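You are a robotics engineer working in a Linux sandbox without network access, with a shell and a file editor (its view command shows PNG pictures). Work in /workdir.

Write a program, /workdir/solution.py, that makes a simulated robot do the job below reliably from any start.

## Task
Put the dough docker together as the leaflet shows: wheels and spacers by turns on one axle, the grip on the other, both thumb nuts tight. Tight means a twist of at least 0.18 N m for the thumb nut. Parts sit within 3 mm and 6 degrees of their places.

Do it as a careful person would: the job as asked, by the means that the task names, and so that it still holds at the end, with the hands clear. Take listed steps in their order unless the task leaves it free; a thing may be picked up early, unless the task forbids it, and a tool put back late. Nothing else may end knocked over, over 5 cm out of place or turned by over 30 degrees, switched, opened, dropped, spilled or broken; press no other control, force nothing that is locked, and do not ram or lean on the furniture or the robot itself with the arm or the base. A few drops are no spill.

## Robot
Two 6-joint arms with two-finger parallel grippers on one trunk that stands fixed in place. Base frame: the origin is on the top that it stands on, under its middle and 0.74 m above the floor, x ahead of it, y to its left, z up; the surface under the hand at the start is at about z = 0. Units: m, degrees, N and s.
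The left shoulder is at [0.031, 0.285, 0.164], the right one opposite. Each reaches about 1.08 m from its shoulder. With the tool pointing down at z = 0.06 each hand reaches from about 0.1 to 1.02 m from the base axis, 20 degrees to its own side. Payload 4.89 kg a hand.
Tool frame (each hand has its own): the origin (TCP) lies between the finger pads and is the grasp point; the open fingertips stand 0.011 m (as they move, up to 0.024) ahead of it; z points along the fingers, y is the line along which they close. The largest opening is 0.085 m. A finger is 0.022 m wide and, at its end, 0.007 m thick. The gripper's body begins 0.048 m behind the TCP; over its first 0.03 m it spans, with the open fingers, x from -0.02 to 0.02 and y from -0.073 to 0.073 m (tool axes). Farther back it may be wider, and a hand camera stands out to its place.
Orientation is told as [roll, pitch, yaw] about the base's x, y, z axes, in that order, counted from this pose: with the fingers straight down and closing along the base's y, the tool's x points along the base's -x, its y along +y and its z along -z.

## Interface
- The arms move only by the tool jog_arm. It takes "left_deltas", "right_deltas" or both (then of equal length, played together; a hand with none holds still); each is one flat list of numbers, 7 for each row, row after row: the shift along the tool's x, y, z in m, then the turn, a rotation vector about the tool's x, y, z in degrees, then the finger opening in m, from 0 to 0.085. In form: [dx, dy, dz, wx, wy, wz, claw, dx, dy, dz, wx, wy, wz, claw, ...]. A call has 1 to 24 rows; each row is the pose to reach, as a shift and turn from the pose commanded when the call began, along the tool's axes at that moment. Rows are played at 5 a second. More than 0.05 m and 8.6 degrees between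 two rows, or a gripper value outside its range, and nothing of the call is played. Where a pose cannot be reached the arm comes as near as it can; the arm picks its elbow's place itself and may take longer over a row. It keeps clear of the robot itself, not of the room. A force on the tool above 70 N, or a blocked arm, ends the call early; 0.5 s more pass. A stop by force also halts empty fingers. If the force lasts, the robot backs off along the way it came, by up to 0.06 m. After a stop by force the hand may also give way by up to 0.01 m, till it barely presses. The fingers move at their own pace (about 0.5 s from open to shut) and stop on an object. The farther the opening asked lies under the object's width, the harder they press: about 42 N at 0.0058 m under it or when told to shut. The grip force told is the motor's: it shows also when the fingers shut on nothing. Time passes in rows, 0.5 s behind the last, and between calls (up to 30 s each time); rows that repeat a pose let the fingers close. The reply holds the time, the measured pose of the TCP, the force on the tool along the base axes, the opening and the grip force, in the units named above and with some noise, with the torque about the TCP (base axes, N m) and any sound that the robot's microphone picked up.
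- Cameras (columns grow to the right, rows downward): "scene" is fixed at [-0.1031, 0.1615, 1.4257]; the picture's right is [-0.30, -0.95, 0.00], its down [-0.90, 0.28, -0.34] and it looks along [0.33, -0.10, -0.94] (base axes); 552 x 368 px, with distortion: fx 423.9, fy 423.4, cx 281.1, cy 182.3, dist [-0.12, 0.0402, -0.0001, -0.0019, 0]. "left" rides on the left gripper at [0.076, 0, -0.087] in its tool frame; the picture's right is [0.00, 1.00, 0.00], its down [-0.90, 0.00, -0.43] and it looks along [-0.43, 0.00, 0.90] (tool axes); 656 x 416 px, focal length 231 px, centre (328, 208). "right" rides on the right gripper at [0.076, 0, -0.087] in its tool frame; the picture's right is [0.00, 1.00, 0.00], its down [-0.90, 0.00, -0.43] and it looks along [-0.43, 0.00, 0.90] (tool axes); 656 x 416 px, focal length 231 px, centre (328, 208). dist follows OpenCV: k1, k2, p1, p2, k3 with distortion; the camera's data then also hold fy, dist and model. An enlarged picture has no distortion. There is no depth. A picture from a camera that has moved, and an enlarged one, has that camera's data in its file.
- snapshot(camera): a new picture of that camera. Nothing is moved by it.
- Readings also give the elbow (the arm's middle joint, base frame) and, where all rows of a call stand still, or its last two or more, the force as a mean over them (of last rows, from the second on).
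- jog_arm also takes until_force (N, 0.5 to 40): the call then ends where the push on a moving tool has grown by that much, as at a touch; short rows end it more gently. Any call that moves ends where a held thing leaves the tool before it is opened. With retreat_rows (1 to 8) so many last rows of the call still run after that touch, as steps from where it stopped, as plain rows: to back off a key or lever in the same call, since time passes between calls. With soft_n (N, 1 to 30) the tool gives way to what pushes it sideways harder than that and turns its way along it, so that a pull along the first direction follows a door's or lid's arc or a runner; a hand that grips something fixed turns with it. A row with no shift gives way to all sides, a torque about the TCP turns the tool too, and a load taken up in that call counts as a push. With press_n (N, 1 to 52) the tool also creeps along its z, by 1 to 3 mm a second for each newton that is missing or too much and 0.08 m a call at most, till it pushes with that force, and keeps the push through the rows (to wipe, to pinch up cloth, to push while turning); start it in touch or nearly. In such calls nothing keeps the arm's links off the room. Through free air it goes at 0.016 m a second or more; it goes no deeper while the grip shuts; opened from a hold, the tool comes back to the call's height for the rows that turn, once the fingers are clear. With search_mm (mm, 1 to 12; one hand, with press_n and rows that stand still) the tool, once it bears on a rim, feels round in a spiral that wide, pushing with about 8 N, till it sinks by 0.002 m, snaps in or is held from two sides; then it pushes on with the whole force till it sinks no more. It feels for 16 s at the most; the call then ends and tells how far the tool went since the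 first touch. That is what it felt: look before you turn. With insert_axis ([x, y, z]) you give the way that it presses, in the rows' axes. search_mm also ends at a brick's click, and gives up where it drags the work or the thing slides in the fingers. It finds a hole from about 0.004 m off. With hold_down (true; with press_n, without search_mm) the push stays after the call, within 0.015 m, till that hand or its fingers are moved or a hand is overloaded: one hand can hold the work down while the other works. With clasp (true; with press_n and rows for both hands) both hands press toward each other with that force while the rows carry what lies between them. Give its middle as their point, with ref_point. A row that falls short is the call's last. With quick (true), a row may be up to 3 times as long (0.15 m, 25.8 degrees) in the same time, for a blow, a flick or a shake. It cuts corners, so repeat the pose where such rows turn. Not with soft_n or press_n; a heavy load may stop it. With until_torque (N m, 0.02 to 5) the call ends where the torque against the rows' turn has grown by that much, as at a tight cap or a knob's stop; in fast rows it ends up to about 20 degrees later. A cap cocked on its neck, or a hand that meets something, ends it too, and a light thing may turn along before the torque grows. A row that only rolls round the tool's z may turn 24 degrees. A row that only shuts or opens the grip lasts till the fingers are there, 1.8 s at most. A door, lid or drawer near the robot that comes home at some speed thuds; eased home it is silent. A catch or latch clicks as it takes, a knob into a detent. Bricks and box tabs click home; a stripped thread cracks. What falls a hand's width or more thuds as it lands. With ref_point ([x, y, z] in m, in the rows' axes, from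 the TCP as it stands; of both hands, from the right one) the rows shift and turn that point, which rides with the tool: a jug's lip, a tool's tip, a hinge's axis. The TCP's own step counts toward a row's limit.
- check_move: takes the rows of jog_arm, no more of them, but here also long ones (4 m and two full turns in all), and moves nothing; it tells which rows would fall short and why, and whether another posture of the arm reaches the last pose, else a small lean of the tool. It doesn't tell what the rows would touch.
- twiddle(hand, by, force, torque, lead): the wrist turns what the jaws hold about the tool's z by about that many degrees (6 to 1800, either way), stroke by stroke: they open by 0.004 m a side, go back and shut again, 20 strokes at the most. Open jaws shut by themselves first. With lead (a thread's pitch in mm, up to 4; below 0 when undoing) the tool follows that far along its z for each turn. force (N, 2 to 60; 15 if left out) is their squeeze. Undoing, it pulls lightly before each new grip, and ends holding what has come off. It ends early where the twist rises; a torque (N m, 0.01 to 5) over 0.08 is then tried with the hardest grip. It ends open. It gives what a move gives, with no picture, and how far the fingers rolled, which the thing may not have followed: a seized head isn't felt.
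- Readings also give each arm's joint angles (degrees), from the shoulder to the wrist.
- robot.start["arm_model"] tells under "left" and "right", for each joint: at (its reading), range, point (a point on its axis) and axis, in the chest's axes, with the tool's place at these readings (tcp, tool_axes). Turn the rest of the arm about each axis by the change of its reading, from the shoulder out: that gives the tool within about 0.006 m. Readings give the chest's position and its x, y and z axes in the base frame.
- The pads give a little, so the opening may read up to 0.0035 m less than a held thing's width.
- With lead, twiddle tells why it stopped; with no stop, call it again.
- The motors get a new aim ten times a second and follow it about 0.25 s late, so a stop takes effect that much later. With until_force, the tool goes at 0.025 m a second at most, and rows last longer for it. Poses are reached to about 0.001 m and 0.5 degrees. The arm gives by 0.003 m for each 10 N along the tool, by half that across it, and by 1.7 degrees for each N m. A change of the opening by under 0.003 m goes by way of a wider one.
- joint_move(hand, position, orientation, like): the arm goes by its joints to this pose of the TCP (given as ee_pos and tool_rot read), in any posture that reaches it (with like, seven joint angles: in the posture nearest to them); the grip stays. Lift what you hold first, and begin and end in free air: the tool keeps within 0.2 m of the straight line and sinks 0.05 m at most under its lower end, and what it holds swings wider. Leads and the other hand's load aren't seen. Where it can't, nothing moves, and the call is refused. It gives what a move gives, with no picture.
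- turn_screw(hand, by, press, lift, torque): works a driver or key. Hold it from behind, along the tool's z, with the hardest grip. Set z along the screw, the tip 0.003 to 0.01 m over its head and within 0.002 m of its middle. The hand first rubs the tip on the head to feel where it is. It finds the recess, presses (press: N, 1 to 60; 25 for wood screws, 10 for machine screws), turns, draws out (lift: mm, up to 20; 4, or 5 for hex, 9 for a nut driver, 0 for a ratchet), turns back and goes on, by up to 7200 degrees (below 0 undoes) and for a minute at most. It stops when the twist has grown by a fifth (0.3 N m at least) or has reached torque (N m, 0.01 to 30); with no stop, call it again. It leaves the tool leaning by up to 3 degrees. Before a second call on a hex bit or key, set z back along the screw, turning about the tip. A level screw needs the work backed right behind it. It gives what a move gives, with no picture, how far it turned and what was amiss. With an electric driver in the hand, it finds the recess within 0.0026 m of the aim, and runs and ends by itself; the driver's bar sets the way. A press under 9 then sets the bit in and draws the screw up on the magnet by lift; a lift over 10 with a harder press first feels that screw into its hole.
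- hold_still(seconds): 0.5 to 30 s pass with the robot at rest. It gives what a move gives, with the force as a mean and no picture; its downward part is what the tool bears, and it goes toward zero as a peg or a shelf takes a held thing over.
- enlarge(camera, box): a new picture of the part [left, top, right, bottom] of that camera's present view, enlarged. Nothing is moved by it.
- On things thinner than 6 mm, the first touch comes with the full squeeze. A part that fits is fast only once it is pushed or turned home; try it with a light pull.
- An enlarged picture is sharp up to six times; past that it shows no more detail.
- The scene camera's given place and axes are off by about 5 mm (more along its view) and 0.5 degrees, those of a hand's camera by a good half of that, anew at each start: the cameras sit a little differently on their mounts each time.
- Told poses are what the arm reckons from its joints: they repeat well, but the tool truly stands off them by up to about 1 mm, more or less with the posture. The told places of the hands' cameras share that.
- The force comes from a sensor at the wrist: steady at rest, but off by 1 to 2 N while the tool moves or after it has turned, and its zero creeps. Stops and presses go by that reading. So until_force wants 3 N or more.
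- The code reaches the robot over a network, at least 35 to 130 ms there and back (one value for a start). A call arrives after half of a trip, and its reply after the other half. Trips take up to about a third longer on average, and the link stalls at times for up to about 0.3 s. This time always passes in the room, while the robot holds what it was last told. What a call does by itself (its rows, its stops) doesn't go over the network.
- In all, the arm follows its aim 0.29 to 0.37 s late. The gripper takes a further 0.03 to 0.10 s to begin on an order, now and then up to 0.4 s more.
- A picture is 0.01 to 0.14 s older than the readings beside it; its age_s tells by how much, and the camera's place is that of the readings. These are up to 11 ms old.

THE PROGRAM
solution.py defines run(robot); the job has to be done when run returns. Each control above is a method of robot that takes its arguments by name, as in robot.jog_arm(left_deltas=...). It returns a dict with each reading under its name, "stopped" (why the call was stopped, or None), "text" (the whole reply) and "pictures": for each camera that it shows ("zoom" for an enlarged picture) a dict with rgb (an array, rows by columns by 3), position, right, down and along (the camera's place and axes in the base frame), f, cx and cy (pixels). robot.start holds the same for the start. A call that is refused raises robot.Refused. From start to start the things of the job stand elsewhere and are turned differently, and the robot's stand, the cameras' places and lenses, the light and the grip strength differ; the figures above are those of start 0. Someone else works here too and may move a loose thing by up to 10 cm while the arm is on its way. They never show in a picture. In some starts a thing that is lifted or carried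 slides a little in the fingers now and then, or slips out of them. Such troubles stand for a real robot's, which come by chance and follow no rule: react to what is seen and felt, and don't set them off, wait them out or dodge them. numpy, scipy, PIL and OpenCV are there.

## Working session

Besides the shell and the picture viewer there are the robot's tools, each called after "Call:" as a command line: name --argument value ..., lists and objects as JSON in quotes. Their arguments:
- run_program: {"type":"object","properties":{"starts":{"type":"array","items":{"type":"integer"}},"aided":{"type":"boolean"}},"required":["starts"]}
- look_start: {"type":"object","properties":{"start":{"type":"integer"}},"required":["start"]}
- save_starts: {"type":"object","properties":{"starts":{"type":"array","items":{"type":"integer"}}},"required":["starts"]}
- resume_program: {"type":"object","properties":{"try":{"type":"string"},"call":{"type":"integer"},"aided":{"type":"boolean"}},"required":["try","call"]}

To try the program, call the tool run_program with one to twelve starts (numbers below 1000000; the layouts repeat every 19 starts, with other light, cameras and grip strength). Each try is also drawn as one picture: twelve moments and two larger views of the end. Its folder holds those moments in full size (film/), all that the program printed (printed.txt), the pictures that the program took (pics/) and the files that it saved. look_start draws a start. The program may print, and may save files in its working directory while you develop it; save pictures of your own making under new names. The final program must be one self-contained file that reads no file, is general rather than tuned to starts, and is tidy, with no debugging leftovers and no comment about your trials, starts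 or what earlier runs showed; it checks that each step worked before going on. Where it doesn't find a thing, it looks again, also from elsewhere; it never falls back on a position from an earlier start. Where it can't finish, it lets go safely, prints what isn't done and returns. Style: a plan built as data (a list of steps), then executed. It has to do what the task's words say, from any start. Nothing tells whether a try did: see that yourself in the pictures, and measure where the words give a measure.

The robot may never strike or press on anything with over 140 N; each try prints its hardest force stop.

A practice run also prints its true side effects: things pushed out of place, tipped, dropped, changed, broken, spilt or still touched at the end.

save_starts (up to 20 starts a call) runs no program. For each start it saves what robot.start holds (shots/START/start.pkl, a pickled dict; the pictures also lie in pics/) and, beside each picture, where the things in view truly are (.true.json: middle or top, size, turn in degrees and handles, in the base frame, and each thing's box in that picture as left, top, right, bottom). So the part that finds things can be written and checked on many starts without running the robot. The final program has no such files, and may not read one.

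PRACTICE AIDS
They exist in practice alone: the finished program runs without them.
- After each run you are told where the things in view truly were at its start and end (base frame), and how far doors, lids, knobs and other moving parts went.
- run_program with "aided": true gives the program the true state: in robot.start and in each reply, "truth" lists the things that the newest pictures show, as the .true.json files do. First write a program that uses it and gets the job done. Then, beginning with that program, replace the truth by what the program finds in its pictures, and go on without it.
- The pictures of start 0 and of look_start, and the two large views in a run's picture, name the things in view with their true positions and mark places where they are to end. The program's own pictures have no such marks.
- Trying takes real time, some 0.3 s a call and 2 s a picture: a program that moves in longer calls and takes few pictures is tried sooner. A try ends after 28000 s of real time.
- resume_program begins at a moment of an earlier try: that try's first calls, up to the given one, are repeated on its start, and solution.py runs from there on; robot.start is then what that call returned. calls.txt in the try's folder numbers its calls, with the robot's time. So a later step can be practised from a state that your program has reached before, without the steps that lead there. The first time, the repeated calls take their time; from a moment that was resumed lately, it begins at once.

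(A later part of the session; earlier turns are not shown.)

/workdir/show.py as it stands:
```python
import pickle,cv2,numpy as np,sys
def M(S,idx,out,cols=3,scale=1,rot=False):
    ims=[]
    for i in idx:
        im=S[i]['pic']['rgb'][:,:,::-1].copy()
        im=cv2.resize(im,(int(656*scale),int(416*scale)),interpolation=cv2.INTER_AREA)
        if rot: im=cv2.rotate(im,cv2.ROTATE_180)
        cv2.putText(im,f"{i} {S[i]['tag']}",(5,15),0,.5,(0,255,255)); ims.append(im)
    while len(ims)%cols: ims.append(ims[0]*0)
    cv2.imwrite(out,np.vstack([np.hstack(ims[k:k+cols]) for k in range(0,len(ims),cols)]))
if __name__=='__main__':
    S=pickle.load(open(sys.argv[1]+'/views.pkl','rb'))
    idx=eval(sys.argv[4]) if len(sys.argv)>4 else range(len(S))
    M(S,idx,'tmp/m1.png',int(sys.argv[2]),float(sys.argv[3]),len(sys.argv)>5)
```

Call:
run_program --starts '[19,20,24,26]' --aided true

```text
start 19: the program ran to its end; ended at 18 s after 18 calls; force stops 0; side effects: none; picture: runs/010_start19/film.png
truly, at the start (base frame, m): docker frame middle [0.251, 0.029, 0.063], turned -100.0 degrees; spiked wheel middle [0.293, 0.357, 0.02], turned 64.0 degrees; spacer middle [0.179, -0.15, 0.007], turned -137.0 degrees; spiked wheel middle [0.211, 0.171, 0.02], turned 73.0 degrees; spacer middle [0.3, -0.148, 0.019], turned 77.0 degrees; spiked wheel middle [0.39, 0.348, 0.02], turned -158.0 degrees; spacer middle [0.146, -0.092, 0.007], turned 116.0 degrees; spiked wheel middle [0.346, 0.178, 0.02], turned 5.0 degrees; wooden grip middle [0.326, -0.348, 0.014], turned -1.0 degrees; side plate middle [0.44, -0.165, 0.027], turned -90.0 degrees; thumb nut middle [0.382, -0.098, 0.02], turned -129.0 degrees; thumb nut middle [0.389, -0.145, 0.02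], turned -78.0 degrees; dough docker leaflet middle [0.605, 0.03, 0.133], turned -90.0 degrees; drying board middle [0.355, -0.18, 0.019], turned -90.0 degrees; drying board middle [0.339, 0.254, 0.006], turned -95.0 degrees; rack foot middle [0.645, 0.45, 0.013], turned -90.0 degrees
truly, at the end (base frame, m): docker frame middle [0.251, 0.029, 0.063], turned -100.0 degrees; spiked wheel middle [0.293, 0.357, 0.02], turned 64.0 degrees; spacer middle [0.179, -0.15, 0.007], turned -137.0 degrees; spiked wheel middle [0.211, 0.171, 0.02], turned 73.0 degrees; spacer middle [0.3, -0.148, 0.019], turned 77.0 degrees; spiked wheel middle [0.39, 0.348, 0.02], turned -158.0 degrees; spacer middle [0.146, -0.092, 0.007], turned 116.0 degrees; spiked wheel middle [0.346, 0.178, 0.02], turned 5.0 degrees; wooden grip middle [0.326, -0.348, 0.014], turned -1.0 degrees; side plate middle [0.44, -0.165, 0.027], turned -90.0 degrees; thumb nut middle [0.382, -0.098, 0.02], turned -129.0 degrees; thumb nut middle [0.389, -0.145, 0.02], turned -78.0 degrees; drying board middle [0.339, 0.254, 0.006], turned -95.0 degrees; drying board middle [0.355, -0.18, 0.019], turned -90.0 degrees; rack foot middle [0.645, 0.45, 0.013], turned -90.0 degrees; dough docker leaflet middle [0.605, 0.03, 0.133], turned -90.0 degrees

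start 20: the program ran to its end; ended at 17 s after 18 calls; force stops 0; side effects: none; picture: runs/010_start20/film.png
truly, at the start (base frame, m): docker frame middle [0.215, 0.055, 0.063], turned 164.0 degrees; spiked wheel middle [0.235, 0.356, 0.016], turned 176.0 degrees; spacer middle [0.163, -0.107, 0.01], turned -64.0 degrees; spiked wheel middle [0.125, 0.208, 0.008], turned 49.0 degrees; spacer middle [0.221, -0.166, 0.019], turned -88.0 degrees; spiked wheel middle [0.352, 0.252, 0.02], turned 114.0 degrees; spacer middle [0.113, -0.171, 0.007], turned 168.0 degrees; spiked wheel middle [0.313, 0.158, 0.02], turned -123.0 degrees; wooden grip middle [0.404, -0.25, 0.064], turned 17.0 degrees; side plate middle [0.391, -0.147, 0.027], turned -88.0 degrees; thumb nut middle [0.333, -0.073, 0.02], turned 83.0 degrees; thumb nut middle [0.282, -0.173, 0.02], turned 8.0 degrees; dough docker leaflet middle [0.554, 0.039, 0.133], turned -88.0 degrees; drying board middle [0.306, -0.165, 0.019], turned -88.0 degrees; drying board middle [0.291, 0.237, 0.006], turned -99.0 degrees; rack foot middle [0.595, 0.45, 0.013], turned -90.0 degrees
truly, at the end (base frame, m): docker frame middle [0.215, 0.055, 0.063], turned 164.0 degrees; spiked wheel middle [0.235, 0.356, 0.016], turned 176.0 degrees; spacer middle [0.163, -0.107, 0.01], turned -64.0 degrees; spiked wheel middle [0.125, 0.208, 0.008], turned 49.0 degrees; spacer middle [0.221, -0.166, 0.019], turned -88.0 degrees; spiked wheel middle [0.352, 0.252, 0.02], turned 114.0 degrees; spacer middle [0.113, -0.171, 0.007], turned 168.0 degrees; spiked wheel middle [0.313, 0.158, 0.02], turned -123.0 degrees; wooden grip middle [0.404, -0.25, 0.064], turned 17.0 degrees; side plate middle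 [0.391, -0.147, 0.027], turned -88.0 degrees; thumb nut middle [0.333, -0.073, 0.02], turned 83.0 degrees; thumb nut middle [0.282, -0.173, 0.02], turned 8.0 degrees; drying board middle [0.291, 0.237, 0.006], turned -99.0 degrees; drying board middle [0.306, -0.165, 0.019], turned -88.0 degrees; rack foot middle [0.595, 0.45, 0.013], turned -90.0 degrees; dough docker leaflet middle [0.554, 0.039, 0.133], turned -88.0 degrees

start 24: the program ran to its end; ended at 17 s after 18 calls; force stops 0; side effects: none; picture: runs/010_start24/film.png
truly, at the start (base frame, m): docker frame middle [0.316, 0.039, 0.063], turned -66.0 degrees; spiked wheel middle [0.096, 0.259, 0.008], turned 12.0 degrees; spacer middle [0.165, 0.023, 0.007], turned 85.0 degrees; spiked wheel middle [0.18, 0.192, 0.02], turned -79.0 degrees; spacer middle [0.128, -0.091, 0.018], turned -3.0 degrees; spiked wheel middle [0.276, 0.327, 0.02], turned 62.0 degrees; spacer middle [0.093, -0.226, 0.007], turned -162.0 degrees; spiked wheel middle [0.321, 0.204, 0.02], turned -72.0 degrees; wooden grip middle [0.199, -0.255, 0.064], turned -11.0 degrees; side plate middle [0.333, -0.176, 0.027], turned -92.0 degrees; thumb nut middle [0.214, -0.057, 0.008], turned 26.0 degrees; thumb nut middle [0.202, -0.187, 0.02], turned -77.0 degrees; dough docker leaflet middle [0.497, 0.021, 0.133], turned -90.0 degrees; drying board middle [0.248, -0.188, 0.019], turned -92.0 degrees; drying board middle [0.255, 0.24, 0.006], turned -90.0 degrees
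truly, at the end (base frame, m): docker frame middle [0.316, 0.039, 0.063], turned -66.0 degrees; spiked wheel middle [0.096, 0.259, 0.008], turned 12.0 degrees; spacer middle [0.165, 0.023, 0.007], turned 85.0 degrees; spiked wheel middle [0.18, 0.192, 0.02], turned -79.0 degrees; spacer middle [0.128, -0.091, 0.018], turned -3.0 degrees; spiked wheel middle [0.276, 0.327, 0.02], turned 62.0 degrees; spacer middle [0.093, -0.226, 0.007], turned -162.0 degrees; spiked wheel middle [0.321, 0.204, 0.02], turned -72.0 degrees; wooden grip middle [0.199, -0.255, 0.064], turned -11.0 degrees; side plate middle [0.333, -0.176, 0.027], turned -92.0 degrees; thumb nut middle [0.214, -0.057, 0.008], turned 26.0 degrees; thumb nut middle [0.202, -0.187, 0.02], turned -77.0 degrees; drying board middle [0.255, 0.24, 0.006], turned -90.0 degrees; rack foot middle [0.545, 0.45, 0.013], turned -90.0 degrees; drying board middle [0.248, -0.188, 0.019], turned -92.0 degrees; dough docker leaflet middle [0.497, 0.021, 0.133], turned -90.0 degrees

start 26: the program ran to its end; ended at 17 s after 18 calls; force stops 0; side effects: none; picture: runs/010_start26/film.png
truly, at the start (base frame, m): docker frame middle [0.198, 0.032, 0.063], turned 59.0 degrees; spiked wheel middle [0.207, 0.247, 0.02], turned -120.0 degrees; spiked wheel middle [0.158, 0.159, 0.016], turned -99.0 degrees; spiked wheel middle [0.384, 0.281, 0.02], turned -151.0 degrees; spacer middle [0.133, -0.212, 0.007], turned -128.0 degrees; spiked wheel middle [0.337, 0.163, 0.02], turned -110.0 degrees; wooden grip middle [0.334, -0.372, 0.014], turned -171.0 degrees; side plate middle [0.382, -0.179, 0.027], turned -87.0 degrees; thumb nut middle [0.261, -0.138, 0.02], turned -73.0 degrees;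 thumb nut middle [0.251, -0.195, 0.02], turned 41.0 degrees; dough docker leaflet middle [0.555, 0.03, 0.133], turned -90.0 degrees; drying board middle [0.302, 0.243, 0.006], turned -97.0 degrees; drying board middle [0.298, -0.198, 0.019], turned -87.0 degrees; rack foot middle [0.595, 0.45, 0.013], turned -90.0 degrees
truly, at the end (base frame, m): docker frame middle [0.198, 0.032, 0.063], turned 59.0 degrees; spiked wheel middle [0.207, 0.247, 0.02], turned -120.0 degrees; spiked wheel middle [0.158, 0.159, 0.016], turned -99.0 degrees; spiked wheel middle [0.384, 0.281, 0.02], turned -151.0 degrees; spacer middle [0.133, -0.212, 0.007], turned -128.0 degrees; spiked wheel middle [0.337, 0.163, 0.02], turned -110.0 degrees; wooden grip middle [0.334, -0.372, 0.014], turned -171.0 degrees; side plate middle [0.382, -0.179, 0.027], turned -87.0 degrees; thumb nut middle [0.261, -0.138, 0.02], turned -73.0 degrees; thumb nut middle [0.251, -0.195, 0.02], turned 41.0 degrees; drying board middle [0.302, 0.243, 0.006], turned -97.0 degrees; drying board middle [0.298, -0.198, 0.019], turned -87.0 degrees; rack foot middle [0.595, 0.45, 0.013], turned -90.0 degrees; dough docker leaflet middle [0.555, 0.03, 0.133], turned -90.0 degrees
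```

```bash
cd /workdir; ls -lt --time-style=full-iso runs/*/views.pkl | head -4; python3 show.py runs/01*_start19 3 0.8 
```

```text
-rw-r--r-- 1 agent agent  9861860 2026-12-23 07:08:45.882516550 +0000 runs/010_start26/views.pkl
-rw-r--r-- 1 agent agent  9863433 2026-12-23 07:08:45.450516569 +0000 runs/010_start19/views.pkl
-rw-r--r-- 1 agent agent  9863597 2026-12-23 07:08:44.734516601 +0000 runs/010_start24/views.pkl
-rw-r--r-- 1 agent agent  9863717 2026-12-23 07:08:44.414516616 +0000 runs/010_start20/views.pkl
```

View /workdir/tmp/m1.png

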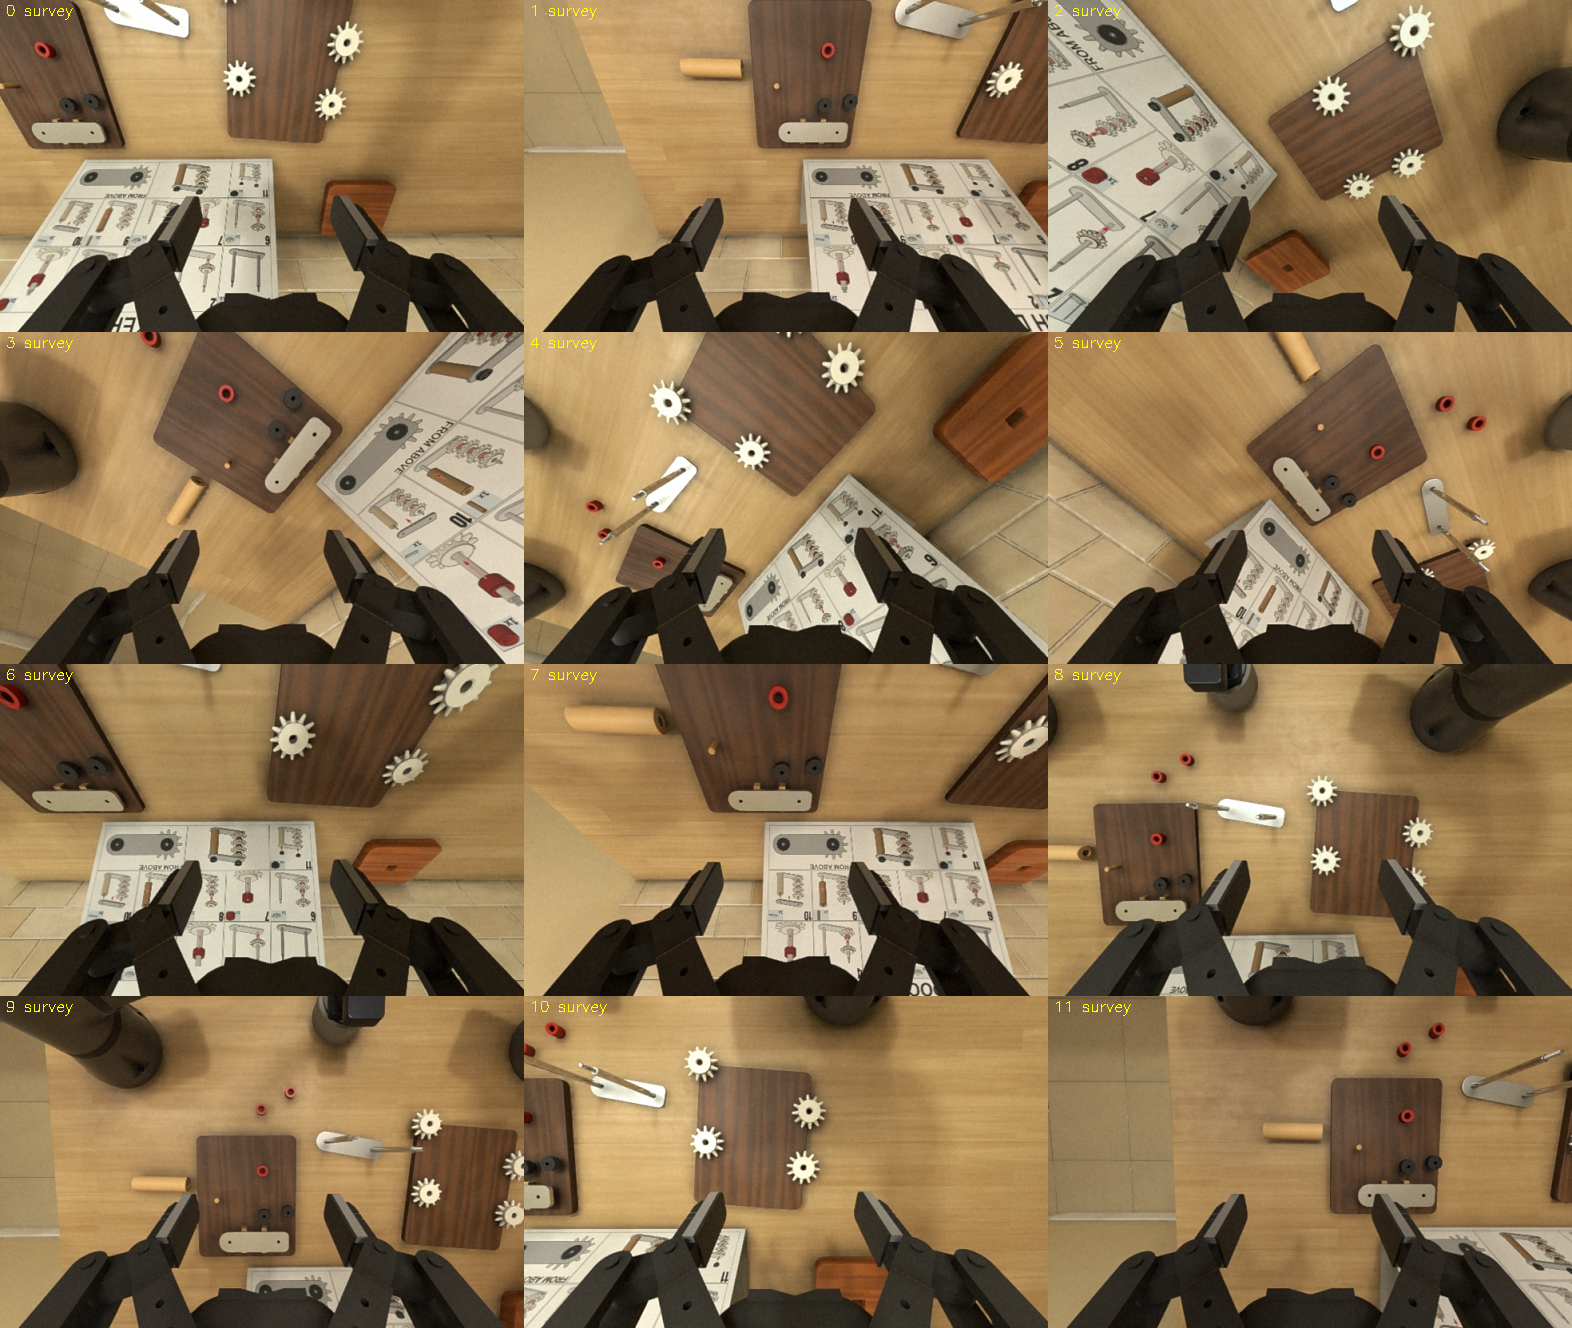

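```bash
cd /workdir; ls; ls src runs; wc -l src/*; cat src/a_kin.py
```

```text
base.py
cal0.py
cal1.py
chk.py
exp1.py
exp2.py
exp3.py
exp4.py
exp_head.py
mont.py
pics
rect.py
runs
shots
show.py
solution.py
src
start0
t_kin.py
t_post.py
tab.py
tmp
runs:
002_start1
003_start0
004_start0
005_start7
006_start12
007_start12
008_start12
009_start12
010_start19
010_start20
010_start24
010_start26

src:
a_kin.py
b_solids.py
x_dev.py
  139 src/a_kin.py
  133 src/b_solids.py
   51 src/x_dev.py
  323 total
import itertools
from dataclasses import dataclass, field, replace

import cv2
import numpy as np
from scipy import ndimage
from scipy.optimize import least_squares
from scipy.spatial.transform import Rotation as Rot

MM = 0.001
HANDS = ("left", "right")
OTHER = {"left": "right", "right": "left"}
SIDE = {"left": 1.0, "right": -1.0}
UP = np.array([0.0, 0.0, 1.0])
DOWN = np.diag([-1.0, 1.0, -1.0])  # the tool's axes with the fingers straight down


# ---------------------------------------------------------------- geometry

def unit(v):
    return v / np.maximum(np.linalg.norm(v, axis=-1, keepdims=True), 1e-12)


def turn(axis, degrees):
    return Rot.from_rotvec(np.asarray(axis) * np.radians(degrees)).as_matrix()


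def heading(degrees):
    return np.array([np.cos(np.radians(degrees)), np.sin(np.radians(degrees)), 0.0])


def bearing(v):
    return float(np.degrees(np.arctan2(v[1], v[0])))


def angle(a, b):
    return float(np.degrees(np.arccos(np.clip(unit(a) @ unit(b), -1, 1))))


def wrap(degrees, period=360.0):
    return (degrees + period / 2) % period - period / 2


def swing(a, b):
    """The smallest rotation that takes direction a to direction b."""
    return turn(unit(np.cross(a, b)), angle(a, b))


def at_height(p, z):
    return np.array([p[0], p[1], z])


def tool_down(yaw, lean=0.0):
    """Fingers down, the camera behind them as seen along yaw; lean > 0 lifts the camera."""
    return turn(UP, yaw) @ turn([0, 1, 0], lean) @ DOWN


@dataclass
class Pose:
    p: np.ndarray
    R: np.ndarray

    def __matmul__(self, other):
        return Pose(self.p + self.R @ other.p, self.R @ other.R)

    def inverse(self):
        return Pose(-self.R.T @ self.p, self.R.T)

    def out(self, points):
        return self.p + np.asarray(points) @ self.R.T

    def into(self, points):
        return (np.asarray(points) - self.p) @ self.R

    def shifted(self, by):
        return Pose(self.p + by, self.R)

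    def toward(self, other, share):
        spin = Rot.from_matrix(self.R.T @ other.R).as_rotvec()
        return Pose(self.p + share * (other.p - self.p), self.R @ Rot.from_rotvec(share * spin).as_matrix())

    def gap(self, other):
        """Distance and angle to another pose."""
        return np.linalg.norm(other.p - self.p), np.degrees(Rot.from_matrix(self.R.T @ other.R).magnitude())


# ---------------------------------------------------------------- the arms

ARM_BASE = {hand: np.array([0.06, 0.42 * SIDE[hand], 0.164]) for hand in HANDS}
UPPER_ARM, FOREARM, WRIST_SIDE, WRIST_LINK, WRIST_TO_TCP = 0.425, 0.392, 0.134, 0.1, 0.242
JOINT_LOW = np.array([-165, -90, 12, -60, 20, -168])
JOINT_HIGH = np.array([165, 105, 160, 268, 160, 168])
CAMERA_MOUNT = Pose(np.array([0.0762, 0, -0.087]), Rot.from_euler("zxy", [90, 0, -25.46], degrees=True).as_matrix())


def arm_plane(hand, base_angle):
    """The directions ahead and inward of an arm at this angle of its first joint."""
    return heading(-SIDE[hand] * base_angle), heading(-SIDE[hand] * (base_angle + 90))


def arm_points(hand, q):
    """Elbow, wrist joints and the tool's pose for six joint angles."""
    ahead, inward = arm_plane(hand, q[0])
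    slope = np.radians([q[1], q[1] + q[2], q[1] + q[2] + 90 - q[3]])
    upper, fore, link = np.outer(np.sin(slope), ahead) + np.outer(np.cos(slope), UP)
    elbow = ARM_BASE[hand] + UPPER_ARM * upper
    wrist = elbow + FOREARM * fore
    centre = wrist + WRIST_SIDE * inward + WRIST_LINK * link
    bend, roll = np.radians(q[4]), np.radians(q[5])
    z = np.cos(bend) * inward + np.sin(bend) * SIDE[hand] * np.cross(link, inward)
    x = -np.cos(roll) * link + np.sin(roll) * SIDE[hand] * np.cross(z, link)
    return elbow, wrist, centre, Pose(centre + WRIST_TO_TCP * z, np.column_stack([x, np.cross(z, x), z]))


def forward(hand, q):
    return arm_points(hand, q)[3]


def joints_for(hand, pose, slack=0.0):
    """Joint angles for a pose of the tool (elbow up), or None where it is out of range."""
    x, z = pose.R[:, 0], pose.R[:, 2]
    centre = pose.p - WRIST_TO_TCP * z - ARM_BASE[hand]
    radius = np.hypot(*centre[:2])
    if radius < WRIST_SIDE + 0.015:
        return None
    base_angle = wrap(-SIDE[hand] * bearing(centre) - np.degrees(np.arcsin(WRIST_SIDE / radius)))
    ahead, inward = arm_plane(hand, base_angle)
    link = SIDE[hand] * unit(np.cross(inward, z))
    wrist = centre - WRIST_LINK * link
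    u, v = wrist @ ahead, wrist[2]
    cosine = (u * u + v * v - UPPER_ARM ** 2 - FOREARM ** 2) / (2 * UPPER_ARM * FOREARM)
    if abs(cosine) > 1:
        return None
    elbow = np.arccos(cosine)
    shoulder = np.arctan2(u, v) - np.arctan2(FOREARM * np.sin(elbow), UPPER_ARM + FOREARM * np.cos(elbow))
    pitch = shoulder + elbow + np.arctan2(link[2], link @ ahead)
    roll = np.arctan2(SIDE[hand] * x @ np.cross(z, link), -x @ link)
    q = np.r_[base_angle, np.degrees([shoulder, elbow, pitch, np.arccos(z @ inward), roll])]
    return q if np.all(q >= JOINT_LOW - slack) and np.all(q <= JOINT_HIGH + slack) else None
```

```bash
cd /workdir; cat src/b_solids.py; cat src/x_dev.py; cat exp4.py; cat cal1.py
```

```text
# ---------------------------------------------------------------- solids, for clearance and for what hides what

def slab(start, step, low, high):
    """The stretch of the rays start + t * step, 0 < t < 1, that lies between two bounds."""
    step = np.where(np.abs(step) < 1e-9, 1e-9, step)
    a, b = (low - start) / step, (high - start) / step
    return np.maximum(np.minimum(a, b), 0), np.minimum(np.maximum(a, b), 1)


def outside(excess):
    """Signed distance from the amounts by which a point exceeds a solid's bounds."""
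    return np.linalg.norm(np.maximum(excess, 0), axis=-1) + np.minimum(excess.max(axis=-1), 0)


@dataclass
class Box:
    pose: Pose
    low: tuple
    high: tuple

    def distance(self, points):
        local = self.pose.into(points)
        return outside(np.maximum(self.low - local, local - self.high))

    def hides(self, points, eye):
        start = self.pose.into(points)
        enter, leave = slab(start, self.pose.into(eye) - start, np.array(self.low), np.array(self.high))
        return enter.max(axis=-1) < leave.min(axis=-1)


@dataclass
class Cylinder:
    pose: Pose
    radius: float
    low: float
    high: float

    def distance(self, points):
        local = self.pose.into(points)
        along = np.maximum(self.low - local[..., 2], local[..., 2] - self.high)
        return outside(np.stack([np.hypot(local[..., 0], local[..., 1]) - self.radius, along], axis=-1))

    def hides(self, points, eye):
        start = self.pose.into(points)
        step = self.pose.into(eye) - start
        enter, leave = slab(start[..., 2], step[..., 2], self.low, self.high)
        start, step = start[..., :2], step[..., :2]
        nearest = np.clip(-(start * step).sum(-1) / np.maximum((step * step).sum(-1), 1e-12), enter, leave)
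        return (enter < leave) & (np.linalg.norm(start + nearest[..., None] * step, axis=-1) < self.radius)


def upright(p, yaw=0.0):
    return Pose(np.array(p, float), turn(UP, yaw))


ORIGIN = upright([0, 0, 0])
TABLE = Box(ORIGIN, (-2, -2, -0.1), (2, 2, 0))
CAMERA_POST = [
    Cylinder(ORIGIN, 0.053, 0, 0.06),
    Box(ORIGIN, (-0.13, -0.028, 0.06), (0.071, 0.028, 0.107)),
    Cylinder(Pose(np.array([-0.005, 0, 0.1]), turn([0, 1, 0], -8)), 0.03, 0, 1.0),
]


def fingertip(opening):
    """How far the fingertips stand ahead of the TCP; they move on an arc."""
    link = 0.057
    return 0.024 - link * (1 - np.sqrt(1 - (opening / 2 / link - 0.1) ** 2))


def finger_boxes(tool, opening):
    """The gripper as its own camera sees it, with a small margin."""
    inner, tip = opening / 2 - 0.001, fingertip(opening) + 0.001
    boxes = [Box(tool, (-0.021, -0.075, -0.11), (0.021, 0.075, -0.044))]
    for x, y0, y1, z0, z1 in ((0.012, inner, inner + 0.009, tip - 0.04, tip),
                              (0.012, inner + 0.005, inner + 0.017, tip - 0.04, tip - 0.003),
                              (0.02, inner, 0.075, -0.06, tip - 0.036),
                              (0.02, min(inner, 0.008), 0.075, -0.06, -0.03)):
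        boxes += [Box(tool, (-x, y0, z0), (x, y1, z1)), Box(tool, (-x, -y1, z0), (x, -y0, z1))]
    return boxes


def finger_balls(opening):
    """Balls (x, y, z, radius) in the tool's axes that fill the two finger ends."""
    inner, tip = opening / 2, fingertip(opening)
    rows = [(x, inner + y, tip - z, 0.0035) for x in (-0.0075, 0, 0.0075)
            for y, z in ((0.0035, 0.0035), (0.0105, 0.009), (0.0035, 0.014), (0.011, 0.02), (0.0035, 0.028))]
    return np.array([(x, s * y, z, r) for x, y, z, r in rows for s in (-1, 1)])


def hand_balls(opening):
    """Balls in the tool's axes that fill the hand behind the finger ends, with its camera."""
    inner, tip = opening / 2, fingertip(opening)
    pairs = [(0, inner + 0.014, tip - 0.046, 0.016), (0, inner / 2 + 0.037, -0.047, 0.016),
             (0, 0.051, -0.072, 0.019), (0, 0.02, -0.069, 0.022), (0, 0.025, -0.097, 0.022),
             (0.082, 0.008, -0.102, 0.022)]
    singles = [(0, 0, -0.125, 0.04), (-0.038, 0, -0.095, 0.02), (-0.038, 0, -0.115, 0.02), (0.052, 0, -0.118, 0.014),
               (0, 0, -0.165, 0.045), (0, 0, -0.21, 0.045), (0, 0, -0.258, 0.046)]
    return np.array([(x, s * y, z, r) for x, y, z, r in pairs for s in (-1, 1)] + singles)


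def placed(pose, balls):
    return np.column_stack([pose.out(balls[:, :3]), balls[:, 3]])


def arm_balls(hand, q):
    """Balls that fill the arm: its foot with the upper arm, and the links from the elbow to the wrist."""
    elbow, wrist, centre, _ = arm_points(hand, q)
    base, inward = ARM_BASE[hand], arm_plane(hand, q[0])[1]

    def row(a, b, count, radius):
        return np.column_stack([np.linspace(a, b, count), np.full(count, radius)])

    bend = wrist + WRIST_SIDE * inward
    near = [row(at_height(base, 0.03), base, 3, 0.07), row(base + 0.07 * inward, base + 0.14 * inward, 2, 0.07),
            row(base + 0.138 * inward, elbow + 0.138 * inward, 9, 0.054)]
    far = [row(elbow, elbow + 0.14 * inward, 3, 0.068), row(elbow, wrist, 9, 0.046),
           row(wrist - 0.01 * inward, bend, 4, 0.048), row(bend - 0.15 * (centre - bend), centre, 3, 0.048)]
    return np.vstack(near), np.vstack(far)


def whole_arm(hand, q):
    return np.vstack([*arm_balls(hand, q), placed(forward(hand, q), np.vstack([hand_balls(0.085), finger_balls(0.085)]))])


def gap_to_solids(balls, solids):
    return min([(solid.distance(balls[:, :3]) - balls[:, 3]).min() for solid in solids], default=1.0)


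def gap_to_balls(a, b):
    return (np.linalg.norm(a[:, None, :3] - b[None, :, :3], axis=2) - a[:, None, 3] - b[None, :, 3]).min()
import pickle
class Dev:
    def __init__(s, robot):
        s.r = robot; s.last = robot.start if "left_ee_pos" in robot.start else robot.hold_still(seconds=0.5); s.claw = {h: 0.085 for h in HANDS}; s.S = []
        s.off = {}
        for h in HANDS:
            s.off[h] = robot.start['pictures'][h]['position'] - s.pose(h).out(CAMERA_MOUNT.p) if h in robot.start.get('pictures',{}) else np.zeros(3)
    def pose(s, h):
        return Pose(np.array(s.last[h+'_ee_pos']), Rot.from_euler('xyz', s.last[h+'_tool_rot'], degrees=True).as_matrix() @ DOWN)
    def play(s, h, poses, claw=None, **kw):
        if claw is not None: s.claw[h] = claw
        for k in range(0, len(poses), 24):
            here = s.pose(h) if k == 0 else poses[k-1]
            rows = []
            for P in poses[k:k+24]:
                d = here.inverse() @ P
                rows += [*d.p, *Rot.from_matrix(d.R).as_rotvec(degrees=True), s.claw[h]]
            s.last = s.r.jog_arm(**{h+'_deltas': [float(x) for x in rows]}, **kw)
            if s.last['stopped']:
                print('  stopped:', s.last['stopped'][:70]); break
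        return s.last
    def line(s, h, P, step=0.03, claw=None, hold=1, **kw):
        a = s.pose(h); d, w = a.gap(P); n = int(max(1, np.ceil(d/step), np.ceil(w/8)))
        return s.play(h, [a.toward(P, k/n) for k in range(1, n+1)] + [P]*hold, claw, **kw)
    def go(s, h, P, claw=None):
        q0, q1 = joints_for(h, s.pose(h), 10), joints_for(h, P)
        assert q1 is not None, 'unreachable'
        n = 1
        while True:
            poses = [forward(h, q0 + (q1-q0)*k/n) for k in range(n+1)]
            g = np.array([a.gap(b) for a, b in zip(poses, poses[1:])])
            if g[:,0].max() < .04 and g[:,1].max() < 8: break
            n += 1
        return s.play(h, poses[1:] + [P, P], claw)
    def grip(s, h, w):
        return s.play(h, [s.pose(h)], w)
    def shoot(s, h, tag, point=None, zoom=1, **info):
        if zoom == 1:
            r = s.r.snapshot(camera=h); pic = r['pictures'][h]
        else:
            v = (s.pose(h) @ CAMERA_MOUNT).into(point); u = 328 + 231.3*v[0]/v[2]; w = 208 + 231.3*v[1]/v[2]
            hw, hh = 328/zoom, 208/zoom
            u = np.clip(u, hw, 656-hw); w = np.clip(w, hh, 416-hh)
            r = s.r.enlarge(camera=h, box=[int(round(x)) for x in (u-hw, w-hh, u+hw, w+hh)]); pic = r['pictures']['zoom']
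        P = s.pose(h)
        s.S.append(dict(tag=tag, hand=h, pic=pic, pose=(P.p, P.R), opening=s.last[h+'_opening'], truth=r.get('truth'), **info))
        return r
    def say(s, h, tag):
        l = s.last
        print(tag, 't', l['clock'], l[h+'_ee_pos'], l[h+'_tool_rot'], 'F', l[h+'_ft_force'], 'T', l[h+'_ft_torque'], 'open', l[h+'_opening'], l[h+'_grasp_force'], {k: v for k, v in l.items() if not k.startswith(('left_', 'right_', 'stopped', 'chest', 'left joints', 'right joints')) and k not in ('text', 'truth', 'pictures', 'clock') and v is not None})
    def save(s): pickle.dump(s.S, open('views.pkl', 'wb'))
def run(robot):
    b = Dev(robot)
    V = lambda *a: np.array(a, float)
    def both(T):
        qs = {h: (joints_for(h, b.pose(h), 10), joints_for(h, T[h])) for h in HANDS}
        n = 1
        while True:
            poses = {h: [forward(h, a + (c-a)*k/n) for k in range(n+1)] for h, (a, c) in qs.items()}
            g = np.array([p.gap(q) for h in HANDS for p, q in zip(poses[h], poses[h][1:])])
            if g[:,0].max() < .045 and g[:,1].max() < 8.3: break
            n += 1
        kw = {}
        for h in HANDS:
            rows = []
            for P in poses[h][1:] + [T[h]]*2:
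                d = b.pose(h).inverse() @ P
                rows += [*d.p, *Rot.from_matrix(d.R).as_rotvec(degrees=True), .085]
            kw[h+'_deltas'] = [float(x) for x in rows]
        b.last = robot.jog_arm(**kw)
        if b.last['stopped']: print(b.last['stopped'])
    for x, y, z, yaw, lean in [(.42,.22,.30,0,0),(.40,.20,.24,55,0),(.40,.20,.24,-55,0),(.36,.14,.22,0,-20),(.30,.15,.27,0,22),(.40,.32,.24,0,22)]:
        both({h: Pose(V(x, y*SIDE[h], z), tool_down(yaw*SIDE[h], lean)) for h in HANDS})
        for h in HANDS: b.shoot(h, 'survey')
    b.S[0]['start'] = {k: v for k, v in robot.start.items() if k != 'pictures'}; b.S[0]['off'] = b.off
    b.save()
exec(open('cal0.py').read().split("def solve")[0].replace("print(","(lambda *a,**k:0)("))
np.set_printoptions(suppress=True,linewidth=150)
Cn=Rot.from_euler('zxy',[90,0,-25.46],degrees=True).as_matrix()
for i,s in enumerate(S):
    pic=s['pic'];p,R=s['pose']
    print(i,s['hand'],np.round(p,3),np.round(rpy_of(R)),'world diff',np.round((pic['position']-p-R@np.array([.0762,0,-.087]))*1000,1),s['q'])
def camB(v,x):
    pic=v['pic'];C=Rot.from_matrix(np.array([pic['right'],pic['down'],pic['along']]).T).as_matrix()
    return v['pose'][0]+C@Cn.T@np.array([.0762,0,-.087])+C@x[:3], C@Rot.from_rotvec(x[3:6]).as_matrix()
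def solve(idx,freef=False):
    def res(x):
        x=np.r_[x[:6],x[6]*freef]
        r=[]
        for (i,j),(a,b) in M.items():
            if i in idx and j in idx and len(a):
                g,P,t,nn=gap(i,j,a,b,x); r.append(g/t*231)
        return np.concatenate(r+[x[:3]/.003*.3,x[3:6]/.005*.3])
    o=least_squares(res,np.zeros(7),loss='cauchy',f_scale=.4,x_scale=.001)
    x=o.x
    print(idx,'tool mm',np.round(Cn@x[:3]*1000,2),'deg',np.round(np.degrees(Cn@x[3:6]),3),'df',round(x[6],4),'med',np.round(np.median(abs(o.fun)),3),len(o.fun))
    return x
solve(range(10))
cam=camB
x=solve(range(10)); solve(range(10),True);  solve([0,1,3,5]); solve([0,1,3,6,7,8]); solve([0,5,6,7,8,9]);solve([0,1,3,6,9])
```

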